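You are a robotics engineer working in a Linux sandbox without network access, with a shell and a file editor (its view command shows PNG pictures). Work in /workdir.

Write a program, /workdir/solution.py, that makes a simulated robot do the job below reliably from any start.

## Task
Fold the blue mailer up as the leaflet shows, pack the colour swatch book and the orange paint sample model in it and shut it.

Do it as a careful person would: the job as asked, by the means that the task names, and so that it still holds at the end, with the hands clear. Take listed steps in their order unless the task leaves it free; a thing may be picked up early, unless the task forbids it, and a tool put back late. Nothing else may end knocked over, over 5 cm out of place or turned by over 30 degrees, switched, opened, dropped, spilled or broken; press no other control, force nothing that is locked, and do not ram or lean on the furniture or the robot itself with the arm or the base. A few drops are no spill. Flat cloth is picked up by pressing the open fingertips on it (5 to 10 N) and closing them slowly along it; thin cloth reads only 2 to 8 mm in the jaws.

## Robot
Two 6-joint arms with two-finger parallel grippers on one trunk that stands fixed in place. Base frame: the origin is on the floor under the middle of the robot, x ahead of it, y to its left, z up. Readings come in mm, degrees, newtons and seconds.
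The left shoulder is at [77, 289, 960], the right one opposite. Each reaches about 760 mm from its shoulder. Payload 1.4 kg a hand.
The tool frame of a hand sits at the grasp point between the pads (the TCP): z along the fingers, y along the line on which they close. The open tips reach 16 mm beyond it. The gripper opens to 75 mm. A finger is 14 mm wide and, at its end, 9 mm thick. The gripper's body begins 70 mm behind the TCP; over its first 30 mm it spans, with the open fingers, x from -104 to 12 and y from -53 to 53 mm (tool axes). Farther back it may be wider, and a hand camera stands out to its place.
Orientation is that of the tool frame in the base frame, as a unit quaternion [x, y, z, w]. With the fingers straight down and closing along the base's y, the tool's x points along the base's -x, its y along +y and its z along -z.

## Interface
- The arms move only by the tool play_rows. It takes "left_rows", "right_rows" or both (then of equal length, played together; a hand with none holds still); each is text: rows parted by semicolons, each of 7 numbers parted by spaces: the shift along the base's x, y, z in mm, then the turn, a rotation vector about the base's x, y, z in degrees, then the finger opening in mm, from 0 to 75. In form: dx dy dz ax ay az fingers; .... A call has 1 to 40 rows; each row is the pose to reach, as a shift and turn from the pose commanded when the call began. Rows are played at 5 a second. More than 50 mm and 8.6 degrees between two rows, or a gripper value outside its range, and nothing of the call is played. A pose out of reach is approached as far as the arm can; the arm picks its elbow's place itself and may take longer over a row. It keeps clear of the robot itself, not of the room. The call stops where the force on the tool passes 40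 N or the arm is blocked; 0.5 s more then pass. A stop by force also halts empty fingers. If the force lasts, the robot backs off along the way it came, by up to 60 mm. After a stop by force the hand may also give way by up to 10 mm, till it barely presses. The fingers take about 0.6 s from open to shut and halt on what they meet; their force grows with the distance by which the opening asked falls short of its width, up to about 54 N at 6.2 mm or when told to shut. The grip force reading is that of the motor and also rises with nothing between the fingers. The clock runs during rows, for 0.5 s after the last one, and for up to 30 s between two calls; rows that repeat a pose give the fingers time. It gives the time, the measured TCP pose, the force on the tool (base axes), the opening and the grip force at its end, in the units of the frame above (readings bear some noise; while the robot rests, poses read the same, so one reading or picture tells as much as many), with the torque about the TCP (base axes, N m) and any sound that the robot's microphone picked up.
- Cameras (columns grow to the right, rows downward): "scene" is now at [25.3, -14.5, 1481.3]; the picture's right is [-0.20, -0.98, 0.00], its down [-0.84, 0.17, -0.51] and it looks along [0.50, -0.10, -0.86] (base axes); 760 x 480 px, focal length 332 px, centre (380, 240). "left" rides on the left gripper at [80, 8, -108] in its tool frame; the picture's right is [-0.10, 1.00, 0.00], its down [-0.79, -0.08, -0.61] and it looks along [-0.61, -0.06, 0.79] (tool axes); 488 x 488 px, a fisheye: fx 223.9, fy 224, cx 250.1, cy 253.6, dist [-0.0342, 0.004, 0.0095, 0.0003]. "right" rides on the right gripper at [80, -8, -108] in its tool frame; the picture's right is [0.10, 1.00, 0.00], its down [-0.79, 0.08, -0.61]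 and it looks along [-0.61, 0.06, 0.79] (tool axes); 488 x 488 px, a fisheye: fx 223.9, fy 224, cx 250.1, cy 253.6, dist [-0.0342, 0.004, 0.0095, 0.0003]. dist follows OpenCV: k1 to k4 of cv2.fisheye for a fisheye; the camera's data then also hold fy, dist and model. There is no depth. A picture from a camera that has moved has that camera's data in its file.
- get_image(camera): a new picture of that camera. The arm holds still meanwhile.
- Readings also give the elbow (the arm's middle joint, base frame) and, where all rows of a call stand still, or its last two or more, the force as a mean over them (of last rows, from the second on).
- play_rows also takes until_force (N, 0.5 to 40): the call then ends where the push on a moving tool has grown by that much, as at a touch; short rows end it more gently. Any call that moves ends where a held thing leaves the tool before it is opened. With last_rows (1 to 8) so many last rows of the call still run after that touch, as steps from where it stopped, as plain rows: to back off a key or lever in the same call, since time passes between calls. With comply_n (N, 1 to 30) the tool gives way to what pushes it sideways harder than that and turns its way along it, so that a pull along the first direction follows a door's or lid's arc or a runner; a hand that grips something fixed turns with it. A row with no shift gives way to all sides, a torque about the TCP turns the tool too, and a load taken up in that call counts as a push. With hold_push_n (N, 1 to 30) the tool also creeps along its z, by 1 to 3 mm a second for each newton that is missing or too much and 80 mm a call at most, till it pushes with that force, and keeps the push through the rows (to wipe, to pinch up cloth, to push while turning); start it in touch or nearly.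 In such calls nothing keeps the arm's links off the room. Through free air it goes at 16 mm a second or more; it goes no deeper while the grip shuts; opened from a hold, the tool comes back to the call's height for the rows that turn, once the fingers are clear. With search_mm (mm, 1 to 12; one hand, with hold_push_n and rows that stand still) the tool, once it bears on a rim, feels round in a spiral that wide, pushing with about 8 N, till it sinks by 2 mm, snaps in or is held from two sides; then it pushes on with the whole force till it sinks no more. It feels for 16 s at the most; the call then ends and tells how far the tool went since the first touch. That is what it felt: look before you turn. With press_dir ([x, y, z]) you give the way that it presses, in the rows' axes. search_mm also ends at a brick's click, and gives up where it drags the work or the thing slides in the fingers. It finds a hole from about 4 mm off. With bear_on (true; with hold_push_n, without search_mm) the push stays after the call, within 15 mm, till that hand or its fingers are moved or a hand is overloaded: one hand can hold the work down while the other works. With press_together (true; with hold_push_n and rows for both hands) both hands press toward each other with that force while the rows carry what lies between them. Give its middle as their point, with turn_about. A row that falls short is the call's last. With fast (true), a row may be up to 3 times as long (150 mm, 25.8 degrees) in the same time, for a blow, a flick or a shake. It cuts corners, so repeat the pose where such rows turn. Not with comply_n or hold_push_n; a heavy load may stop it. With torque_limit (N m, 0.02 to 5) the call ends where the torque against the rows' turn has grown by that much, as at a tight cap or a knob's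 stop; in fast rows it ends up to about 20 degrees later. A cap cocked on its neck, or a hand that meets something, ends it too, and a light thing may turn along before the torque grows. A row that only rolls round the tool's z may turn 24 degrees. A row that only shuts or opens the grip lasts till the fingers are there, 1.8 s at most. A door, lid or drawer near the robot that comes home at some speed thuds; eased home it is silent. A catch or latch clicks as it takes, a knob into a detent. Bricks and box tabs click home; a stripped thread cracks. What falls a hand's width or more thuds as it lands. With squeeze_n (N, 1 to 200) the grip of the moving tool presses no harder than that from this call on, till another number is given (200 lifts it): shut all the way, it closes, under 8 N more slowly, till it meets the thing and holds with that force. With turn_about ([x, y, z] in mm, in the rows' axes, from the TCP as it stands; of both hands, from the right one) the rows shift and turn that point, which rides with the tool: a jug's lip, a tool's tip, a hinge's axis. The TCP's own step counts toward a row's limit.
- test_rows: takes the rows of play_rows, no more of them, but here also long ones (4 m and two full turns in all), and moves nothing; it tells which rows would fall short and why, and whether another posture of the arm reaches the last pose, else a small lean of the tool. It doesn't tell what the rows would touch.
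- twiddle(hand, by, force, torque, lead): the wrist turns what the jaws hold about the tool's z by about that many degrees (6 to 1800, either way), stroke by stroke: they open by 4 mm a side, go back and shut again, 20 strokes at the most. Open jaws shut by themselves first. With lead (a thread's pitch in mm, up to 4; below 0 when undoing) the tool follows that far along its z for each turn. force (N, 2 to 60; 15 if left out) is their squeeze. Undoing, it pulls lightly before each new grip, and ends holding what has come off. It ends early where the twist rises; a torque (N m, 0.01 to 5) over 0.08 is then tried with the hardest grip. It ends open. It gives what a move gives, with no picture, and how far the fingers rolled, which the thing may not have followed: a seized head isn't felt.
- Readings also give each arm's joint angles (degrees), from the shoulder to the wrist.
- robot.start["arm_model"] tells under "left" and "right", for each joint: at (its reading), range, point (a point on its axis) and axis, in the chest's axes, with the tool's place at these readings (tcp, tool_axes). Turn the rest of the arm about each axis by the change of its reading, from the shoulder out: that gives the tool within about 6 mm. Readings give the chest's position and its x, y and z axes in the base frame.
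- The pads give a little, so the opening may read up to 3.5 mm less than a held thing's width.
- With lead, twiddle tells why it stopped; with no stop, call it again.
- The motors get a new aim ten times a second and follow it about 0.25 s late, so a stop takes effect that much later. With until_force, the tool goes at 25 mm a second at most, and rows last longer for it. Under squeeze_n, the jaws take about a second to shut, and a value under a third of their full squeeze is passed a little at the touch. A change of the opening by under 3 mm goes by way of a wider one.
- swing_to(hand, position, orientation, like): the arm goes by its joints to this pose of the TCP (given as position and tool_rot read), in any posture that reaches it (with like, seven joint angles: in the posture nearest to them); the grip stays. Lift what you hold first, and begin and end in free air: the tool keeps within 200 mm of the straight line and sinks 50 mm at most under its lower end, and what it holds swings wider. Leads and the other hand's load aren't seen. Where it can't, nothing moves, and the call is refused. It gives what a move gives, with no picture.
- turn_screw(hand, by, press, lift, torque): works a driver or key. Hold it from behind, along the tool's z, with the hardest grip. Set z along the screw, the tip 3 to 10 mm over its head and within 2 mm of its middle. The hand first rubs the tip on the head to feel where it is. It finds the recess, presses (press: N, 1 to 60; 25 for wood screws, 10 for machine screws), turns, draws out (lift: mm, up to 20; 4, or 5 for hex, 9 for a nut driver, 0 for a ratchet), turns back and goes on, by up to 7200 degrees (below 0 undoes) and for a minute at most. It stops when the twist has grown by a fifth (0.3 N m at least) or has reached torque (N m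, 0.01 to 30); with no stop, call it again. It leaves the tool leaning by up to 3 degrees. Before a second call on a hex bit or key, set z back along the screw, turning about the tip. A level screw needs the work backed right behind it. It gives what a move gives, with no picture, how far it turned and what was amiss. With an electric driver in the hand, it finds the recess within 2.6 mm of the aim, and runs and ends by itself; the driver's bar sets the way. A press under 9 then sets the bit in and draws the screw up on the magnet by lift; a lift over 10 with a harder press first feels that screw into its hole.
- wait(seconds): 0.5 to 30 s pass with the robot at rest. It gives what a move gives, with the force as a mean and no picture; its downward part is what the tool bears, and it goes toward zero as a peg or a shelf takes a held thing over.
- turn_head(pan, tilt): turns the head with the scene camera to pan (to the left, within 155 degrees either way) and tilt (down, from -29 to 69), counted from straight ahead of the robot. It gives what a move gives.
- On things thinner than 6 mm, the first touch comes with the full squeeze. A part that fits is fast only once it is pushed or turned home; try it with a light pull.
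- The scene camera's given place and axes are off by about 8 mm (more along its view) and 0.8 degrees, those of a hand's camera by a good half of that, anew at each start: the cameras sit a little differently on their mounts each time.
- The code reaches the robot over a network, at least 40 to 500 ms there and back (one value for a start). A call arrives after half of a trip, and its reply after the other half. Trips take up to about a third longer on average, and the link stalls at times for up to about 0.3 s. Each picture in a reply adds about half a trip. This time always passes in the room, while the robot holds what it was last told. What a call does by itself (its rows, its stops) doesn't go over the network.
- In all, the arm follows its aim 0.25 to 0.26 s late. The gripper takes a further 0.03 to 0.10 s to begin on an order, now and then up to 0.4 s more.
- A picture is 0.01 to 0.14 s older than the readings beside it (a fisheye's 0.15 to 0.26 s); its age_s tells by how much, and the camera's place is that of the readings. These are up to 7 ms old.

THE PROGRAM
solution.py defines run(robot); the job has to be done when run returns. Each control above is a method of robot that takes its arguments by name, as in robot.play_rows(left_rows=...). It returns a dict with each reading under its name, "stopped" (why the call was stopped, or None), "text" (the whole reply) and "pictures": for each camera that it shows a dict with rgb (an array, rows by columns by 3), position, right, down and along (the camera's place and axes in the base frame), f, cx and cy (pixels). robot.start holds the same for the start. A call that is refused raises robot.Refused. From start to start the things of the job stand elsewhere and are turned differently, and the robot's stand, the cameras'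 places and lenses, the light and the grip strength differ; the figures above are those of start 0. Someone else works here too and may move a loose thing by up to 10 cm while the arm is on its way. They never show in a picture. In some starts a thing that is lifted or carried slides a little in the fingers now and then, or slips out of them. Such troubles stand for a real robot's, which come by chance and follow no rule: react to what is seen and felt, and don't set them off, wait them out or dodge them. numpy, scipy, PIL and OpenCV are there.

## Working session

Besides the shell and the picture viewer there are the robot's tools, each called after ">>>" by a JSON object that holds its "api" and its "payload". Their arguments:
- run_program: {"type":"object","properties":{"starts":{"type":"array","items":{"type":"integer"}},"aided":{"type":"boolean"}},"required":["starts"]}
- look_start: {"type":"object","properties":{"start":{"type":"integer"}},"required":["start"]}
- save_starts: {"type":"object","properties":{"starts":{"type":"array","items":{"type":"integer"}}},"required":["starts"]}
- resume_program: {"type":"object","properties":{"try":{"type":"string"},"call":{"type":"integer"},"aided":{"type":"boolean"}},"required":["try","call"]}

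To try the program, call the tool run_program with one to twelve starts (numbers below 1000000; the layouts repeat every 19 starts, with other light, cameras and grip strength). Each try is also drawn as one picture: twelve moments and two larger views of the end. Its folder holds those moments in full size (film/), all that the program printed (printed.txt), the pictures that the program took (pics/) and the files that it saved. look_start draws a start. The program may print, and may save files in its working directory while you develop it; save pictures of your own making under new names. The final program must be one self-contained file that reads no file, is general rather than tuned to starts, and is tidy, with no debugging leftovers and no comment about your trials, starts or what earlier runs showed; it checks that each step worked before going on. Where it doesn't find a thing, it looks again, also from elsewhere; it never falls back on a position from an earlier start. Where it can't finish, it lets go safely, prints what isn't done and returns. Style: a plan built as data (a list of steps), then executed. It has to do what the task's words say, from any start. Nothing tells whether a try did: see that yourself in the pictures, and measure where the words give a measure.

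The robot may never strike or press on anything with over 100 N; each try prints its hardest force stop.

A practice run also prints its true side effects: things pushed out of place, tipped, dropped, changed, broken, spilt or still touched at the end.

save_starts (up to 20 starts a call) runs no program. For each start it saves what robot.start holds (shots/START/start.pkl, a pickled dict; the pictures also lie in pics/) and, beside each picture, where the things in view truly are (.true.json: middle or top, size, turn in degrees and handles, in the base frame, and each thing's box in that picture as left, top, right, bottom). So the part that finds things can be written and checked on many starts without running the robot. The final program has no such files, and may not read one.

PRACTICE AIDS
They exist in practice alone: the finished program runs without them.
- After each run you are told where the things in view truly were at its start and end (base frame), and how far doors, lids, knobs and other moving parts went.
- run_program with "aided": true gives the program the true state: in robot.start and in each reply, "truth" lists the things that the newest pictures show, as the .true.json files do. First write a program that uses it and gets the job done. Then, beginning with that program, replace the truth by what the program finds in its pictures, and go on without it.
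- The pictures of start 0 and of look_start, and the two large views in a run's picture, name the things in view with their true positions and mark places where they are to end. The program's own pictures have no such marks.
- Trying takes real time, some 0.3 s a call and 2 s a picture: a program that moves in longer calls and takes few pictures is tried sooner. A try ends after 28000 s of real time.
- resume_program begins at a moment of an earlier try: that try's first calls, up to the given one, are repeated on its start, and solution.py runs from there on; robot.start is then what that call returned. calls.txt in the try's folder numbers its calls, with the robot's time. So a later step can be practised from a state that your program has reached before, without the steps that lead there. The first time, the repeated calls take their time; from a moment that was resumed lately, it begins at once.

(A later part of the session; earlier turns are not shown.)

```bash
cd /workdir; set -f; ./lg 039 75,57,64,65,74 '== flap' | grep -v -E '^[0-9]+ (marks|look |fold [3-8])|^marks' | cut -c1-120 | sed 's/ lfe=.*rw=[0-9]*//'
```

```text
# 039_start75
418 == flap | fl=47
427 backstop r[0 -60 3] F[1 -3 11] op0 err[-7 26 y10] | F=87
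435 fold 96 l[2 47 167] F[0 1 4] op41 | fl=85
436 fold 108 l[1 45 159] F[0 0 7] op34 | fl=100
437 fold 120 l[2 43 153] F[-2 -1 5] op30 | fl=112
438 looked l[2 41 152] F[-2 -1 5] op30 | 
439 arc 10 l[4 31 142] F[1 1 5] op30 | lid=7 fl=130
440 arc 18 l[5 18 140] F[3 1 4] op30 | lid=10
441 arc 26 l[5 6 137] F[2 3 4] op30 | B=91 lid=17
442 arc 34 l[6 -5 131] F[2 2 2] op30 | lid=25
443 looked l[3 2 125] F[2 1 2] op30 | 
443 backstop r[-8 -85 3] F[0 -3 11] op0 | 
446 arc 33 l[-3 -8 121] F[-2 1 1] op31 err[-6 1 y6] | lid=32 fl=127
447 arc 42 l[-1 -13 117] F[-2 1 2] op30 err[-6 0 y6] | lid=36 lw=87
448 arc 51 l[1 -19 109] F[0 -1 5] op33 err[-5 -1 y6] | lid=43 fl=122
449 arc 59 l[4 -22 93] F[-1 0 4] op36 err[-4 2 y6] | lid=55 fl=118
450 arc 68 l[5 -21 83] F[0 0 2] op41 err[-3 6 y5] | lid=63 fl=112
451 looked l[5 -27 85] F[0 0 2] op41 | 
452 arc 67 l[4 -24 79] F[-2 0 3] op41 | lid=67
453 arc 72 l[4 -23 76] F[0 -2 4] op44 err[0 2 y-1] | 
454 looked l[5 -25 77] F[0 -2 4] op44 | 
455 turned l[1 -29 87] F[-2 -1 2] op44 err[-4 -6 y0] | fl=104
456 opened l[1 -41 85] F[1 2 2] op75 err[-5 -8 y0] | 
457 down 82 l[1 -54 81] F[2 1 3] op75 err[-4 -18 y-1] | lid=74 fl=102
458 down 90 l[1 -56 72] F[-1 2 4] op75 err[-4 -18 y-1] | lid=83 fl=96
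461 shut l[-3 -47 64] F[1 2 7] op75 err[-6 -9 y0] | lid=91 fl=88
464 off l[4 -40 104] F[0 0 -1] op75 | 
468 TUCK | F=89 B=91 lid=91 fl=89
471 END | F=89 B=91 lid=91 fl=89 col[-3 -8 1
t 875.6 {}
# 039_start57
409 == flap | fl=46
418 backstop l[-1 -65 0] F[-3 -2 16] op0 err[4 27 y-5] | F=91
426 fold 95 r[-1 49 166] F[-2 1 5] op41 | fl=89
427 fold 108 r[-2 44 158] F[-1 0 4] op34 | lid=5 fl=104
428 fold 120 r[-2 46 157] F[0 -1 5] op30 | fl=106
429 looked r[-3 43 157] F[0 -1 5] op30 | 
430 arc 12 r[-5 30 141] F[-2 1 4] op30 | lid=8 fl=133
431 arc 19 r[-5 16 138] F[-1 1 2] op30 | B=91 lid=11
432 arc 27 r[-1 5 135] F[-2 1 3] op30 err[3 -4 y0] | lid=16
433 arc 34 r[-1 -4 129] F[-1 3 2] op30 err[3 -5 y-1] | lid=24
434 looked r[-4 3 128] F[-1 3 2] op30 | 
435 arc 32 r[-2 -1 127] F[-3 2 2] op30 err[2 -1 y-1] | 
436 arc 40 r[-1 -11 122] F[1 1 3] op29 err[3 -4 y-2] | lid=33 fl=130
437 looked r[-4 -8 121] F[0 1 3] op29 | 
437 backstop l[2 -83 0] F[-2 -4 14] op0 | 
440 arc 42 r[0 -13 114] F[2 1 1] op34 err[7 9 y-9] | lid=43 fl=113
441 arc 50 r[-1 -20 106] F[4 0 1] op36 err[7 10 y-9] | lid=52 fl=104 lw=88
442 arc 59 r[-4 -21 96] F[2 0 2] op34 err[5 12 y-8] | lid=61 fl=100
443 arc 68 r[-4 -24 80] F[-3 -1 3] op39 err[6 15 y-7] | lid=73 fl=90
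444 looked r[-6 -38 78] F[-3 -2 3] op39 | 
445 turned r[-3 -36 84] F[-1 1 1] op41 | fl=76
446 opened r[-3 -47 84] F[-2 2 1] op75 | 
447 down 82 r[-1 -56 81] F[-2 1 2] op75 err[2 -9 y0] | lid=77
448 down 90 r[-1 -57 75] F[-3 0 4] op75 err[2 -9 y0] | lid=82
451 shut r[-2 -47 71] F[-1 2 8] op75 | lid=86 fl=57
454 off r[0 -44 105] F[0 0 0] op75 | lid=58 fl=61
457 shut r[0 -56 71] F[1 1 9] op75 | lid=86 fl=53
460 off r[-1 -43 105] F[0 0 0] op75 | lid=58 fl=61
465 TUCK | F=91 B=91 lid=54 fl=61
FAILED Trouble('gave up tuck') ['whole:30']
465 END | F=91 B=91 lid=54 fl=61 col[-2 -11 
t 828.0 {}
# 039_start64
424 == flap | lid=-1 fl=48
433 backstop l[0 -64 3] F[-2 -5 16] op0 err[5 26 y-7] | 
440 fold 92 r[-1 57 168] F[-1 0 5] op38 | fl=80
441 fold 106 r[-1 51 166] F[1 -1 6] op31 | fl=86
442 fold 120 r[-1 50 158] F[0 0 6] op25 | fl=106
443 looked r[-1 48 159] F[0 0 6] op25 | 
444 arc 11 r[-5 30 147] F[0 1 5] op25 | lid=11 fl=128
445 arc 19 r[-5 15 145] F[2 1 4] op25 | B=91
446 arc 26 r[-5 4 141] F[2 1 2] op25 | lid=19
447 arc 34 r[-5 -6 135] F[-2 -1 6] op25 | lid=27
448 looked r[-5 0 132] F[-2 -1 6] op25 | 
448 backstop l[7 -89 3] F[-2 -4 14] op0 | 
451 arc 35 r[1 -5 124] F[-2 0 2] op25 err[8 9 y-8] | lid=38 fl=120 rw=88
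452 arc 43 r[0 -13 120] F[-1 1 3] op30 err[7 10 y-8] | lid=43 fl=109
453 arc 51 r[-1 -21 109] F[0 0 3] op29 err[7 10 y-8] | lid=53 fl=100
454 arc 60 r[-2 -27 95] F[0 -1 3] op31 err[7 11 y-8] | lid=64 fl=89
455 arc 68 r[-3 -27 84] F[1 -1 4] op36 err[7 11 y-8] | lid=70 fl=86 lw=89
456 looked r[-4 -41 84] F[1 -1 4] op36 | 
457 turned r[-5 -35 84] F[-1 -2 2] op35 | lid=75 fl=73
458 opened r[-1 -47 84] F[2 2 2] op75 err[3 4 y0] | 
459 down 82 r[0 -55 83] F[-3 0 2] op75 err[4 -3 y0] | 
460 down 90 r[0 -56 75] F[2 3 5] op75 err[4 -3 y0] | lid=82 fl=59
463 shut r[-2 -50 71] F[-1 1 8] op75 | F=89 lid=85 fl=46
466 off r[1 -46 105] F[0 0 0] op75 | lid=59 fl=58
469 shut r[0 -58 70] F[0 0 9] op75 | lid=86 fl=53
472 off r[0 -43 106] F[0 0 -1] op75 | lid=56 fl=58
477 TUCK | F=91 B=91 lid=54 fl=58
FAILED Trouble('gave up tuck') ['whole:30']
477 END | F=91 B=91 lid=54 fl=58 col[3 -5 10
t 888.6 {'settle:98 pinch:170': 5}
# 039_start65
426 == flap | fl=47
435 backstop l[0 -67 3] F[-3 -8 20] op0 err[5 26 y-5] | F=90
443 fold 96 r[-2 58 169] F[-1 0 5] op36 err[-1 2 y0] z3 t3 | 
444 fold 108 r[-2 56 169] F[1 1 8] op29 err[-1 2 y0] z2 t2 | 
445 fold 120 r[-7 56 168] F[2 1 10] op26 err[-4 2 y0] z1 t1 | 
446 looked r[-3 54 169] F[2 1 10] op26 z1 t1 | 
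447 arc 8 r[-4 39 168] F[3 1 15] op26 | lid=5
448 arc 16 r[-18 14 162] F[2 -2 15] op26 err[-16 4 y1] | lid=23 fl=82
449 arc 25 r[17 -2 101] F[0 0 2] op26 err[18 62 y2] | B=91 lid=68 fl=53
450 arc 34 r[13 -3 113] F[-4 1 1] op26 err[18 62 y2] | lid=59
451 looked r[-5 -64 107] F[-4 1 1] op26 | 
451 backstop l[-14 -156 4] F[-4 -6 17] op0 | 
452 STOP stopped in row 4 (left hand): the force on the tool passed its limit at 40 
TROUBLE tuck stopped in row 4 (left hand): the force on the tool passed its limit at 40 N (the readings ['tuck:509', 'go
462 AFTER | F=90 B=91 lid=34 fl=53
464 TUCK | F=90 B=91 lid=34 fl=53
FAILED Trouble('gave up tuck') ['whole:30']
464 END | F=90 B=91 lid=34 fl=53 col[-8 -13 
t 770.4 {'roll_side:366': 10, 'roll_side:368': 10}
# 039_start74
418 == flap | lid=1 fl=43
427 backstop r[0 -63 0] F[2 -2 15] op0 err[-4 31 y5] | F=91
435 fold 95 l[2 47 167] F[1 1 5] op37 | lid=7 fl=77
436 fold 107 l[2 46 162] F[1 0 6] op30 | fl=92
437 fold 120 l[2 46 158] F[-1 0 6] op25 | fl=104
438 looked l[3 42 157] F[-1 0 6] op25 | 
439 arc 13 l[5 32 146] F[1 0 4] op26 | fl=127
440 arc 20 l[5 16 142] F[2 1 5] op26 | B=91 lid=12
441 arc 27 l[5 7 138] F[3 1 4] op26 | lid=19
442 arc 34 l[2 -7 131] F[0 2 3] op26 err[-3 -1 y1] | lid=29
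443 looked l[4 -3 131] F[0 2 3] op26 | 
443 backstop r[-3 -92 0] F[2 -2 15] op0 | 
446 arc 36 l[-3 -8 123] F[0 0 4] op26 err[-7 9 y8] | lid=40 fl=115
447 arc 44 l[-1 -16 116] F[0 0 2] op27 err[-8 10 y8] | lid=47 fl=106
448 arc 52 l[0 -22 106] F[0 0 3] op29 err[-8 10 y8] | lid=55 fl=98
449 arc 60 l[2 -25 96] F[-1 -1 2] op32 err[-8 10 y8] | lid=63 fl=91
450 arc 68 l[4 -25 85] F[0 -1 2] op35 err[-8 12 y8] | lid=69
451 looked l[6 -38 84] F[0 -1 2] op35 | 
452 turned l[7 -35 88] F[0 0 1] op34 | fl=71
453 opened l[6 -46 86] F[1 1 0] op75 | 
454 down 82 l[4 -53 84] F[0 1 2] op75 err[-3 -7 y0] | lid=73
455 down 90 l[4 -56 73] F[-1 2 4] op75 err[-3 -7 y0] | lid=84 fl=68
458 shut l[6 -47 70] F[2 2 7] op75 | fl=57
461 off l[2 -41 105] F[0 0 -1] op75 | lid=56
464 shut l[0 -55 71] F[-1 0 9] op75 | lid=86 fl=50
467 off l[0 -42 105] F[0 0 -1] op75 | lid=57 fl=57
472 TUCK | F=91 B=91 lid=54 fl=57
FAILED Trouble('gave up tuck') ['whole:30']
472 END | F=91 B=91 lid=54 fl=57 col[-3 -7 1
t 843.6 {'roll_side:366': 8, 'roll_side:368': 8}
20:39
```

```bash
cd /workdir; set -f; ./lg 039 62,66,67,63,58,61 'flap held' | grep -v -E '^[0-9]+ (marks|look |fold [3-6]|down|off|shut)|^marks' | cut -c1-120 | sed 's/ lfe=.*rw=[0-9]*//';  ./lg 039 69 '== book' | cut -c1-250;  ./lg 039 57 'station|STOP' | grep -E 'STOP|TROUB'
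```

```text
# 039_start62
407 flap held l[-23 32 167] F[0 -1 5] op2 err[6 7 y-1] | lid=4 fl=78
417 fold 70 l[0 53 177] F[0 1 4] op46 | fl=64
418 fold 82 l[0 48 171] F[-3 -1 4] op42 | fl=76
419 fold 95 l[0 46 167] F[0 1 6] op36 | fl=86
420 fold 107 l[0 42 159] F[-1 0 7] op30 | lid=6 fl=107
421 fold 120 l[0 43 157] F[-2 0 6] op26 | fl=112
424 ridge l[1 58 214] F[-3 -1 -1] op47 | lid=1 fl=64
427 pinch l[-26 32 176] F[-1 0 0] op2 | 
428 lid held l[-25 -37 147] F[-1 -2 8] op2 | B=91 lid=33 fl=47
429 lid back l[-25 61 174] F[1 0 3] op2 err[0 6 y-1] z19 t21 | lid=13 fl=61
435 == flap | lid=10 fl=53
442 fold 80 l[1 24 164] F[0 0 2] op43 | lid=13 fl=80
443 fold 94 l[0 21 159] F[1 1 3] op38 | fl=91
444 fold 107 l[0 18 153] F[0 -1 4] op31 | fl=103
445 fold 120 l[4 22 152] F[-1 -1 3] op26 err[5 9 y1] | lid=17
446 looked l[2 10 149] F[-1 -1 3] op26 | 
447 arc 26 l[5 4 139] F[2 -2 4] op26 | lid=22 fl=119
448 arc 34 l[6 -3 134] F[3 0 4] op26 | lid=27 fl=124
449 looked l[5 -1 134] F[3 0 4] op26 | 
450 arc 35 l[6 -4 133] F[-2 0 2] op26 | 
451 arc 43 l[5 -14 126] F[-2 -2 7] op30 | lid=35 fl=115
452 arc 52 l[1 -22 107] F[2 -2 2] op32 err[-1 3 y0] | lid=50 fl=110
453 arc 60 l[-3 -23 91] F[1 0 2] op31 err[-5 14 y0] | lid=65 fl=100
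454 arc 68 l[-3 -23 81] F[0 -1 3] op35 err[-5 14 y0] | lid=71
455 looked l[1 -34 81] F[0 -1 3] op35 | 
456 turned l[0 -32 87] F[1 1 3] op35 | 
457 opened l[0 -44 84] F[-1 1 1] op75 | 
469 TUCK | F=83 B=91 lid=91 fl=88
472 END | F=83 B=91 lid=91 fl=88 col[1 -6 10
t 929.8 {'roll_side:366': 5, 'roll_side:368': 5}
# 039_start66
431 flap held l[-23 30 166] F[0 -1 6] op2 z1 t1 | lid=2 fl=82
441 fold 71 l[1 52 174] F[1 0 4] op51 | lid=5 fl=66
442 fold 83 l[1 48 171] F[0 1 4] op47 | fl=72
443 fold 95 l[1 44 166] F[1 0 6] op41 | fl=83
444 fold 108 l[1 42 161] F[-1 -1 6] op34 | fl=95
445 fold 120 l[2 43 150] F[-2 -1 4] op30 | lid=2 fl=118
448 ridge l[2 56 214] F[-3 -2 -1] op50 | fl=66
451 pinch l[-26 35 174] F[-1 0 1] op2 | 
452 lid held l[-25 -36 146] F[-1 -3 8] op2 err[2 -2 y-1] | B=91 lid=33 fl=47
453 lid back l[-25 60 173] F[0 0 3] op2 err[1 2 y-1] z18 t20 | lid=12 fl=61
459 == flap | fl=53
466 fold 81 l[1 23 164] F[1 -1 1] op48 | fl=80
467 fold 94 l[1 21 159] F[0 1 2] op42 | fl=88
468 fold 107 l[1 18 154] F[0 -2 4] op36 | lid=15 fl=96
469 fold 120 l[3 17 144] F[2 1 3] op30 z2 t1 | fl=113
470 looked l[5 12 141] F[2 1 3] op30 z2 t1 | 
471 arc 22 l[5 9 135] F[0 -2 3] op30 | lid=18 fl=124
472 arc 28 l[5 4 133] F[5 1 2] op30 | lid=21
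473 arc 34 l[4 -4 128] F[2 0 3] op30 | lid=26
474 looked l[4 0 129] F[2 0 3] op30 | 
475 arc 35 l[3 -5 127] F[3 1 2] op30 | lid=29
476 arc 43 l[2 -12 120] F[-4 -1 4] op35 | lid=34 fl=117
477 arc 51 l[2 -19 107] F[0 -2 4] op33 | lid=47
478 arc 60 l[1 -21 90] F[-2 -1 4] op40 err[0 5 y-1] | lid=59 fl=108
479 arc 68 l[0 -21 78] F[1 -1 3] op42 err[-2 11 y-1] | lid=69 fl=100
480 looked l[1 -31 79] F[1 -1 3] op42 | 
481 turned l[-1 -33 86] F[-1 -1 2] op41 | 
482 opened l[-2 -47 84] F[2 2 2] op75 err[-1 -5 y2] | 
494 TUCK | F=83 B=91 lid=91 fl=88
497 END | F=83 B=91 lid=91 fl=88 col[-2 -10 
t 928.6 {'roll_side:366': 10, 'roll_side:368': 10}
# 039_start67
416 flap held l[-21 33 167] F[0 0 6] op2 err[6 10 y-1] | lid=9 fl=73
427 fold 81 l[1 50 173] F[-1 0 4] op43 | fl=71
428 fold 94 l[1 45 168] F[-1 1 6] op37 | fl=81
429 fold 107 l[1 41 161] F[-4 -3 5] op30 | fl=101
430 fold 120 l[2 45 155] F[0 0 5] op25 | lid=2 fl=118
433 ridge l[0 55 212] F[-4 -3 -2] op47 | lid=-1 fl=68
436 pinch l[-25 33 175] F[-1 0 1] op2 err[2 0 y0] | 
437 lid held l[-24 -41 143] F[-1 -1 7] op2 err[3 2 y-2] | B=91 lid=39 fl=42
438 lid back l[-23 58 174] F[1 0 3] op2 err[3 8 y-2] z20 t22 | lid=18 fl=58
444 == flap | lid=13 fl=54
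451 fold 81 l[1 19 163] F[2 2 2] op43 err[1 2 y0] | lid=17 fl=80
452 fold 94 l[0 18 157] F[-2 -1 1] op37 err[1 2 y0] | fl=90
453 fold 107 l[0 15 151] F[0 0 2] op30 err[1 2 y0] | fl=103
454 fold 120 l[0 15 150] F[-1 -2 4] op26 err[1 5 y0] | 
455 looked l[2 7 147] F[-1 -2 4] op26 | 
456 arc 27 l[8 6 137] F[3 0 4] op26 err[5 16 y2] | lid=32
457 arc 34 l[7 -4 133] F[0 0 2] op26 err[4 16 y2] | lid=36
458 looked l[2 -17 131] F[0 0 2] op26 | 
459 arc 44 l[0 -16 123] F[-1 -2 3] op27 err[0 4 y0] | lid=41
460 arc 52 l[0 -22 104] F[-1 -1 3] op32 err[0 8 y-1] | lid=54 fl=99
461 arc 60 l[-1 -22 92] F[1 0 3] op31 err[0 16 y-2] | lid=64 fl=88
462 arc 68 l[0 -24 80] F[0 0 2] op35 err[-1 17 y-2] | lid=72 fl=83
463 looked l[1 -40 82] F[0 0 2] op35 | 
464 turned l[0 -37 87] F[-2 -3 1] op35 | fl=67
465 opened l[1 -45 85] F[2 2 2] op75 err[0 4 y0] | 
484 TUCK | F=89 B=91 lid=53 fl=54
FAILED Trouble('gave up tuck') ['whole:30']
484 END | F=89 B=91 lid=53 fl=54 col[-5 -9 1
t 1052.9 {}
# 039_start63
401 flap held l[-24 34 165] F[0 -1 6] op2 err[2 1 y-1] z3 t2 | lid=2 fl=83
402 lid held l[-23 -21 156] F[-3 -1 8] op2 err[3 0 y-1] | B=91 lid=21 fl=58
408 == flap | lid=5 fl=42
416 fold 81 l[0 29 169] F[-1 1 3] op48 | lid=12 fl=73
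417 fold 94 l[0 26 160] F[1 0 4] op43 | fl=91
418 fold 107 l[1 24 155] F[-1 -1 4] op36 err[1 2 y0] | fl=102
419 fold 120 l[6 30 153] F[-2 -3 5] op31 err[7 11 y2] | lid=15
420 looked l[1 13 148] F[-2 -3 5] op31 | 
421 arc 21 l[5 16 136] F[1 -1 4] op30 | lid=12 fl=133
422 arc 28 l[6 6 132] F[3 1 4] op30 | lid=18
423 arc 34 l[4 -3 128] F[2 1 3] op30 err[-3 -2 y0] | lid=24
424 looked l[3 4 126] F[2 1 3] op30 | 
425 arc 32 l[0 -1 127] F[2 1 2] op30 err[-4 -3 y-1] | 
426 arc 41 l[0 -10 122] F[0 1 4] op31 err[-4 -3 y-1] | lid=31 fl=129
427 arc 50 l[1 -19 111] F[-3 -2 5] op31 err[-4 -3 y-1] | lid=41 fl=126
428 arc 59 l[4 -20 95] F[0 -1 4] op35 | lid=55 fl=122
429 arc 68 l[5 -22 80] F[0 -2 4] op41 err[1 7 y2] | lid=67 fl=108
430 looked l[3 -29 81] F[0 -2 4] op41 | 
431 turned l[2 -32 86] F[-3 -1 2] op41 | lid=71 fl=99
432 opened l[1 -50 82] F[3 2 2] op75 err[-3 -8 y1] | lid=76
444 TUCK | F=83 B=91 lid=91 fl=88
447 END | F=83 B=91 lid=91 fl=88 col[-5 -7 1
t 787.2 {}
# 039_start58
444 flap held l[-23 30 164] F[0 -1 5] op2 err[5 4 y-1] z2 t1 | lid=2 fl=82
445 lid held l[-23 -24 153] F[0 -1 7] op2 err[5 4 y-1] | B=91 lid=24 fl=56
451 == flap | lid=6 fl=40
459 fold 81 l[1 31 169] F[1 0 3] op43 | fl=61
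460 fold 94 l[1 27 164] F[1 1 5] op38 | lid=14 fl=71
461 fold 107 l[0 24 161] F[0 -1 8] op30 | fl=80
462 fold 120 l[1 22 155] F[-2 -2 8] op26 | fl=98
463 looked l[4 19 154] F[-2 -2 8] op26 | 
464 arc 22 l[11 19 142] F[2 -1 6] op26 err[6 25 y1] | lid=27 fl=105
465 arc 28 l[6 8 136] F[2 0 3] op26 err[1 27 y0] | lid=34 fl=99
466 arc 34 l[-2 -4 127] F[3 0 1] op27 err[-9 27 y0] | lid=43 fl=94
467 looked l[4 -27 124] F[3 0 1] op27 | 
468 arc 51 l[1 -25 108] F[1 -2 2] op29 err[-2 12 y1] | lid=54 fl=84
469 arc 60 l[0 -24 94] F[1 -2 3] op31 err[-3 20 y1] | lid=65 fl=74
470 arc 68 l[-1 -24 82] F[1 -1 1] op35 err[-3 21 y1] | lid=71 fl=71
471 looked l[3 -46 85] F[1 -1 1] op35 | 
472 turned l[0 -33 89] F[-2 -2 1] op35 err[-1 4 y0] | fl=56
473 opened l[1 -41 86] F[4 2 2] op75 err[-1 6 y0] | 
492 TUCK | F=86 B=91 lid=53 fl=47
FAILED Trouble('gave up tuck') ['whole:30']
492 END | F=86 B=91 lid=53 fl=47 col[-12 -6 
t 847.0 {'roll_side:366': 4, 'roll_side:368': 4}
# 039_start61
404 flap held l[-23 34 167] F[0 -1 6] op2 err[2 6 y-1] | lid=3 fl=79
405 lid held l[-23 -23 152] F[1 -1 7] op2 err[2 5 y-1] | B=91 lid=30 fl=49
411 == flap | lid=8 fl=38
414 pinch l[-25 12 180] F[-1 0 1] op2 | 
417 flap held l[-26 2 156] F[-1 -1 5] op2 err[-2 14 y0] | lid=18 fl=74
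418 lid held l[-25 -35 136] F[0 -1 3] op2 err[0 15 y-1] | lid=45 fl=38
424 == flap | lid=15
FAILED Trouble('gave up flap') ['whole:30']
424 END | F=84 B=91 lid=15 fl=36 col[0 -9 10
t 752.5 {}
20:40
# 039_start69
329 == book | col[-2 -6 10 y0 t0] ora[271 62 12 y-133 t0]
333 pinch r[53 61 149] F[0 1 1] op2 z1 t1 | 
339 look right 0.00 [ 2. 0.4 0.5]
344 picked r[301 112 95] F[-2 3 -1] op0 | 
TROUBLE model the model is not in the right hand ['pack:396']
349 AFTER | F=84 B=87 lfe=89 lbe=89 lo=90 lt=86 li=94 rfe=89 rbe=89 ro=90 rt=86 ri=94
351 look right 0.00 [0. 0. 0.]
356 picked r[298 117 100] F[-1 2 0] op12 | 
TROUBLE model the model is not in the right hand ['pack:396']
361 AFTER | F=84 B=87 lfe=89 lbe=89 lo=90 lt=86 li=94 rfe=89 rbe=89 ro=90 rt=86 ri=94
FAILED Trouble('gave up model') ['whole:30']
361 END | F=84 B=87 lfe=89 lbe=89 lo=90 lt=86 li=94 rfe=89 rbe=89 ro=90 rt=86 ri=94 col[-1 -6 10 y0 t0] ora[299 127 12 y-124 t0]
t 677.2 {}
marks front:6 back:47 set back:80 lback ear:91 lfront ear:114 lraise:143 lside:162 rback ear:202 rfront ear:235 rraise:256 rside:275 book:307 model:330
20:40
31 STOP stopped in row 2 (left hand): the force on the tool passed its limit at 40 
```

```bash
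cd /workdir; wc -l v/ev038.txt; awk '/^#/{c++} c<=2' v/ev038.txt | cut -c1-140 | sed 's/-0\b/0/g'
```

```text
430 v/ev038.txt
# 038_start31
2 - scene 0.99 t0 [0 0 0]->[0 0 0] 
4 - right 0.97 t0 [0 0 0]->[0 0 0] 
8 front left 0.93 t0 [0 0 0]->[0 0 0] 
21 front left 0.94 t0 [0 4 -1]->[-1 1 0] 
23 front left 0.94 t0 [0 0 0]->[0 0 0] 
33 front left 0.94 t0 [1 4 0]->[0 1 0] 
35 front left 0.93 t0 [0 0 0]->[0 0 0] 
46 front scene 0.78 t1 [1 0 -1]->[-1 -1 -1] lfe:-11>-11 rfe:-10>-10
53 back left 0.95 t0 [1 0 0]->[1 0 0] 
57 back right 0.93 t0 [-3 4 0]->[1 5 1] lfe:7>7
78 back right 0.95 t0 [-6 3 5]->[1 0 0] F:5>5
79 back scene 0.91 t0 [0 0 0]->[0 0 0] 
83 set back right 0.94 t0 [0 0 0]->[0 0 0] 
90 set back scene 0.88 t0 [1 -2 1]->[0 1 0] 
95 left back ear left 0.84 t0 [2 -1 0]->[4 2 0] lid:13>4
112 left back ear left 0.83 t0 [-1 6 0]->[-1 6 1] 
113 left back ear scene 0.91 t0 [0 0 0]->[0 0 0] 
121 left front ear right 0.91 t0 [-2 2 0]->[4 1 0] 
126 left front ear left 0.83 t0 [-7 -1 1]->[-2 -1 1] 
142 left front ear left 0.89 t0 [1 0 0]->[1 0 0] 
143 left front ear scene 0.85 t0 [0 0 0]->[0 0 0] 
146 left raise left 0.84 t0 [0 0 0]->[0 0 0] 
161 left raise left 0.94 t0 [2 1 -1]->[2 1 0] 
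162 left raise scene 0.86 t0 [0 0 0]->[0 0 0] 
170 left side right 0.88 t0 [3 -2 0]->[-5 3 0] 
174 left side left 0.89 t0 [-2 -5 1]->[-2 -4 0] 
187 left side left 0.83 t0 [0 0 -1]->[0 0 -1] 
198 left side left 0.86 t0 [1 1 0]->[1 1 0] lt:-6>-6 li:5>5
199 left side scene 0.92 t0 [0 0 0]->[0 0 0] 
210 right back ear left 0.82 t0 [-2 0 0]->[-6 0 0] 
214 right back ear right 0.57 t4 [1 -1 0]->[1 -1 0] 
231 right back ear right 0.79 t0 [0 2 -1]->[0 2 -1] 
232 right back ear scene 0.90 t0 [0 0 0]->[0 0 0] 
236 right front ear right 0.88 t2 [0 -3 0]->[0 -3 0] 
252 right front ear right 0.81 t1 [-1 0 0]->[-1 0 0] 
253 right front ear scene 0.92 t1 [0 0 0]->[0 0 0] 
256 right raise right 0.80 t1 [1 0 0]->[1 0 0] 
271 right raise right 0.88 t1 [0 -4 0]->[0 -4 0] 
272 right raise scene 0.92 t1 [0 0 0]->[0 0 0] 
278 right side right 0.89 t0 [-2 -2 0]->[0 1 0] 
291 right side right 0.70 t0 [-1 1 0]->[-1 1 0] rfe:7>7
306 right side right 0.81 t0 [0 0 0]->[0 0 0] rt:-6>-6 ri:5>5
307 right side scene 0.81 t0 [0 0 0]->[0 0 0] 
314 book right 0.00 t0 [0 -2 1]->[0 -2 1] 
321 book right 0.73 t0 [0 0 0]->[0 0 0] 
328 book scene 0.82 t0 [-1 1 0]->[0 1 0] 
331 model right 0.65 t0 [0 0 0]->[0 0 0] 
338 model right 0.00 t0 [1 1 0]->[1 1 0] 
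345 model right 0.66 t0 [0 0 0]->[0 0 0] 
352 model scene 0.91 t0 [1 -2 -1]->[1 -2 -1] 
355 right wing right 0.69 t0 [0 0 0]->[0 0 0] 
363 right wing left 0.86 t0 [-2 -1 1]->[-4 0 -1] 
367 right wing right 0.75 t0 [0 -1 0]->[0 -1 0] 
384 right wing right 0.79 t0 [0 1 0]->[0 0 0] 
385 right wing scene 0.95 t0 [0 0 0]->[0 0 0] 
394 left wing right 0.86 t0 [0 0 0]->[-1 -1 0] 
398 left wing left 0.67 t0 [-1 0 0]->[-1 -1 0] 
415 left wing left 0.74 t0 [0 0 0]->[0 0 0] 
416 left wing scene 0.94 t0 [0 0 0]->[0 0 0] 
425 flap left 0.76 t0 [0 1 -1]->[-4 -3 0] 
435 flap left 0.75 t0 [0 1 -1]->[-4 2 -2] lid:-4>-6
436 flap scene 0.44 t0 [0 0 -1]->[0 0 -1] 
439 tuck left 0.79 t0 [0 0 0]->[0 0 0] 
449 tuck left 0.60 t0 [1 3 0]->[1 3 0] lid:7>7 fl:-16>1
454 tuck left 0.60 t0 [-3 -8 1]->[-1 3 0] fl:36>36
459 tuck left 0.86 t0 [-3 -13 0]->[-5 1 -1] fl:-8>-8
477 tuck scene 0.14 t0 [-7 -20 3]->[-7 -20 3] lid:2>-9
# 038_start24
2 - scene 0.99 t0 [0 0 0]->[0 0 0] 
4 - right 0.99 t0 [0 0 0]->[0 0 0] 
8 front left 0.98 t0 [0 0 0]->[0 0 0] 
21 front left 0.98 t0 [0 9 -1]->[1 3 0] 
23 front left 0.98 t0 [0 0 0]->[0 0 0] 
33 front left 0.99 t0 [1 1 -1]->[2 0 0] 
35 front left 0.95 t0 [0 0 0]->[0 0 0] 
46 front scene 0.90 t0 [-2 -5 -1]->[0 1 0] lfe:-10>-10 rfe:-10>-10
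53 back left 0.97 t0 [0 7 0]->[0 1 0] 
56 back right 0.87 t0 [0 -2 0]->[0 -1 0] lfe:7>7
77 back right 0.85 t0 [-3 1 3]->[0 -1 1] 
78 back scene 0.98 t0 [0 0 0]->[0 0 0] 
82 set back right 0.96 t0 [0 0 0]->[0 0 0] 
89 set back scene 0.91 t0 [-3 -3 0]->[0 -1 0] 
94 left back ear left 0.81 t0 [-1 -5 0]->[0 0 0] lid:12>4
111 left back ear left 0.87 t0 [1 4 0]->[1 4 0] 
112 left back ear scene 0.95 t0 [0 0 0]->[0 0 0] 
120 left front ear right 0.88 t0 [0 6 0]->[2 1 0] 
125 left front ear left 0.81 t0 [-1 5 0]->[-1 0 0] 
141 left front ear left 0.90 t0 [1 0 0]->[1 0 0] 
142 left front ear scene 0.78 t0 [0 0 0]->[0 0 0] 
145 left raise left 0.86 t0 [0 0 0]->[0 0 0] 
160 left raise left 0.94 t0 [-2 0 0]->[-2 0 0] 
161 left raise scene 0.81 t0 [0 0 0]->[0 0 0] 
168 left side right 0.79 t0 [1 -2 0]->[-2 0 0] 
172 left side left 0.89 t0 [0 -6 0]->[0 -6 0] 
185 left side left 0.87 t0 [0 0 0]->[0 0 0] li:-2>-5
197 left side left 0.82 t0 [0 1 0]->[-1 1 0] 
198 left side scene 0.92 t0 [0 0 0]->[0 0 0] 
207 right back ear left 0.79 t0 [0 -1 0]->[-3 -1 1] 
211 right back ear right 0.77 t3 [0 -1 0]->[0 -1 0] 
228 right back ear right 0.80 t0 [-1 2 0]->[-1 2 0] 
229 right back ear scene 0.95 t0 [0 0 0]->[0 0 0] 
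233 right front ear right 0.78 t1 [1 -3 0]->[1 -3 0] 
249 right front ear right 0.80 t1 [-1 1 0]->[-1 1 0] 
250 right front ear scene 0.97 t1 [0 0 0]->[0 0 0] 
253 right raise right 0.77 t1 [0 0 1]->[0 0 0] 
268 right raise right 0.86 t0 [0 -5 0]->[0 -5 0] 
269 right raise scene 0.96 t0 [0 0 0]->[0 0 0] 
273 right side right 0.85 t0 [0 -3 0]->[0 -3 0] B:-8>-6 lid:8>7
286 right side right 0.78 t0 [0 0 -1]->[0 0 -1] rfe:7>7
297 right side right 0.77 t0 [-1 1 0]->[-1 1 0] rt:-5>-5
298 right side scene 0.81 t0 [0 0 0]->[0 0 0] 
307 book right 0.91 t0 [0 -5 3]->[-1 -6 0] 
314 book right 0.60 t0 [0 0 0]->[0 0 0] 
321 book scene 0.92 t0 [0 -4 -1]->[0 -3 0] 
324 model right 0.84 t0 [0 0 0]->[0 0 0] 
331 model right 0.62 t0 [0 0 0]->[0 0 0] 
338 model scene 0.96 t0 [1 -1 0]->[1 -1 0] 
341 right wing left 0.87 t0 [0 0 0]->[0 0 0] 
345 right wing right 0.69 t0 [0 -2 0]->[0 -1 0] 
362 right wing right 0.75 t0 [-1 1 -1]->[-1 1 -1] 
363 right wing scene 0.95 t0 [0 0 0]->[0 0 0] 
370 left wing right 0.85 t0 [0 0 0]->[0 -1 -1] 
374 left wing left 0.64 t0 [-1 -1 0]->[-1 -1 0] 
391 left wing left 0.71 t0 [0 1 1]->[0 1 1] 
392 left wing scene 0.97 t0 [0 0 0]->[0 0 0] 
401 flap left 0.79 t0 [0 -2 0]->[-2 -3 1] 
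409 flap left 0.74 t0 [1 4 0]->[0 4 0] 
410 flap scene 0.36 t0 [0 0 0]->[0 -1 0] 
413 tuck left 0.73 t0 [0 -1 0]->[0 -1 0] 
423 tuck left 0.75 t0 [0 0 0]->[0 0 0] 
428 tuck left 0.35 t0 [1 -7 0]->[2 0 0] B:5>5 lid:-19>-8 fl:25>25
433 tuck left 0.14 t0 [-2 -23 -1]->[-2 -15 -1] lid:-32>-27
438 tuck left 0.05 t0 [-5 -32 0]->[-3 -32 -2] lid:-35>-37
460 tuck scene 0.12 t0 [-18 -21 13]->[-6 -26 12] lid:-80>-83
462 tuck left 0.83 t0 [0 0 0]->[0 0 0] 
469 tuck left 0.64 t0 [0 0 0]->[0 0 0] 
474 tuck left 0.73 t0 [1 -5 1]->[2 5 0] fl:14>14
479 tuck left 0.83 t0 [-2 -4 0]->[4 5 0] fl:-10>-10
482 tuck left 0.92 t0 [0 0 0]->[3 5 0] 
500 tuck scene 0.18 t0 [-4 -18 2]->[-3 -18 2] lid:-6>-10 fl:9>22
```

```bash
cd /workdir; ls; wc -l geo.py eye.py act.py ways.py job.py dev.py solution.py
```

```text
__pycache__
a1.py
a2.py
a3.py
a4.py
aa.py
act.py
aud.py
box.py
cal.pkl
cal.py
cal2.py
calchk.py
calchk2.py
cl.py
cl2.py
dev.py
drive.py
dry.py
dump.py
ev.py
exp_A2.py
eye.py
fing.py
flat.py
fm.py
frc.py
geo.py
job.py
lay.py
lg
lib.py
mont.py
near.py
o1.py
o10.py
o11.py
o2.py
o3.py
o4.py
o5.py
o6.py
o7.py
o8.py
o9.py
old
pics
plan1.py
rect.py
rect2.py
rect3.py
runs
seq.py
shots
solution.py
st2.py
st3.py
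st4.py
st5.py
st6.py
start0
t1.py
top.py
tr.py
v
vis.py
w1.py
ways.py
xp.py
xq.py
xr.py
z1.py
z2.py
  307 geo.py
  282 eye.py
  245 act.py
  315 ways.py
  537 job.py
  113 dev.py
   34 solution.py
 1833 total
```

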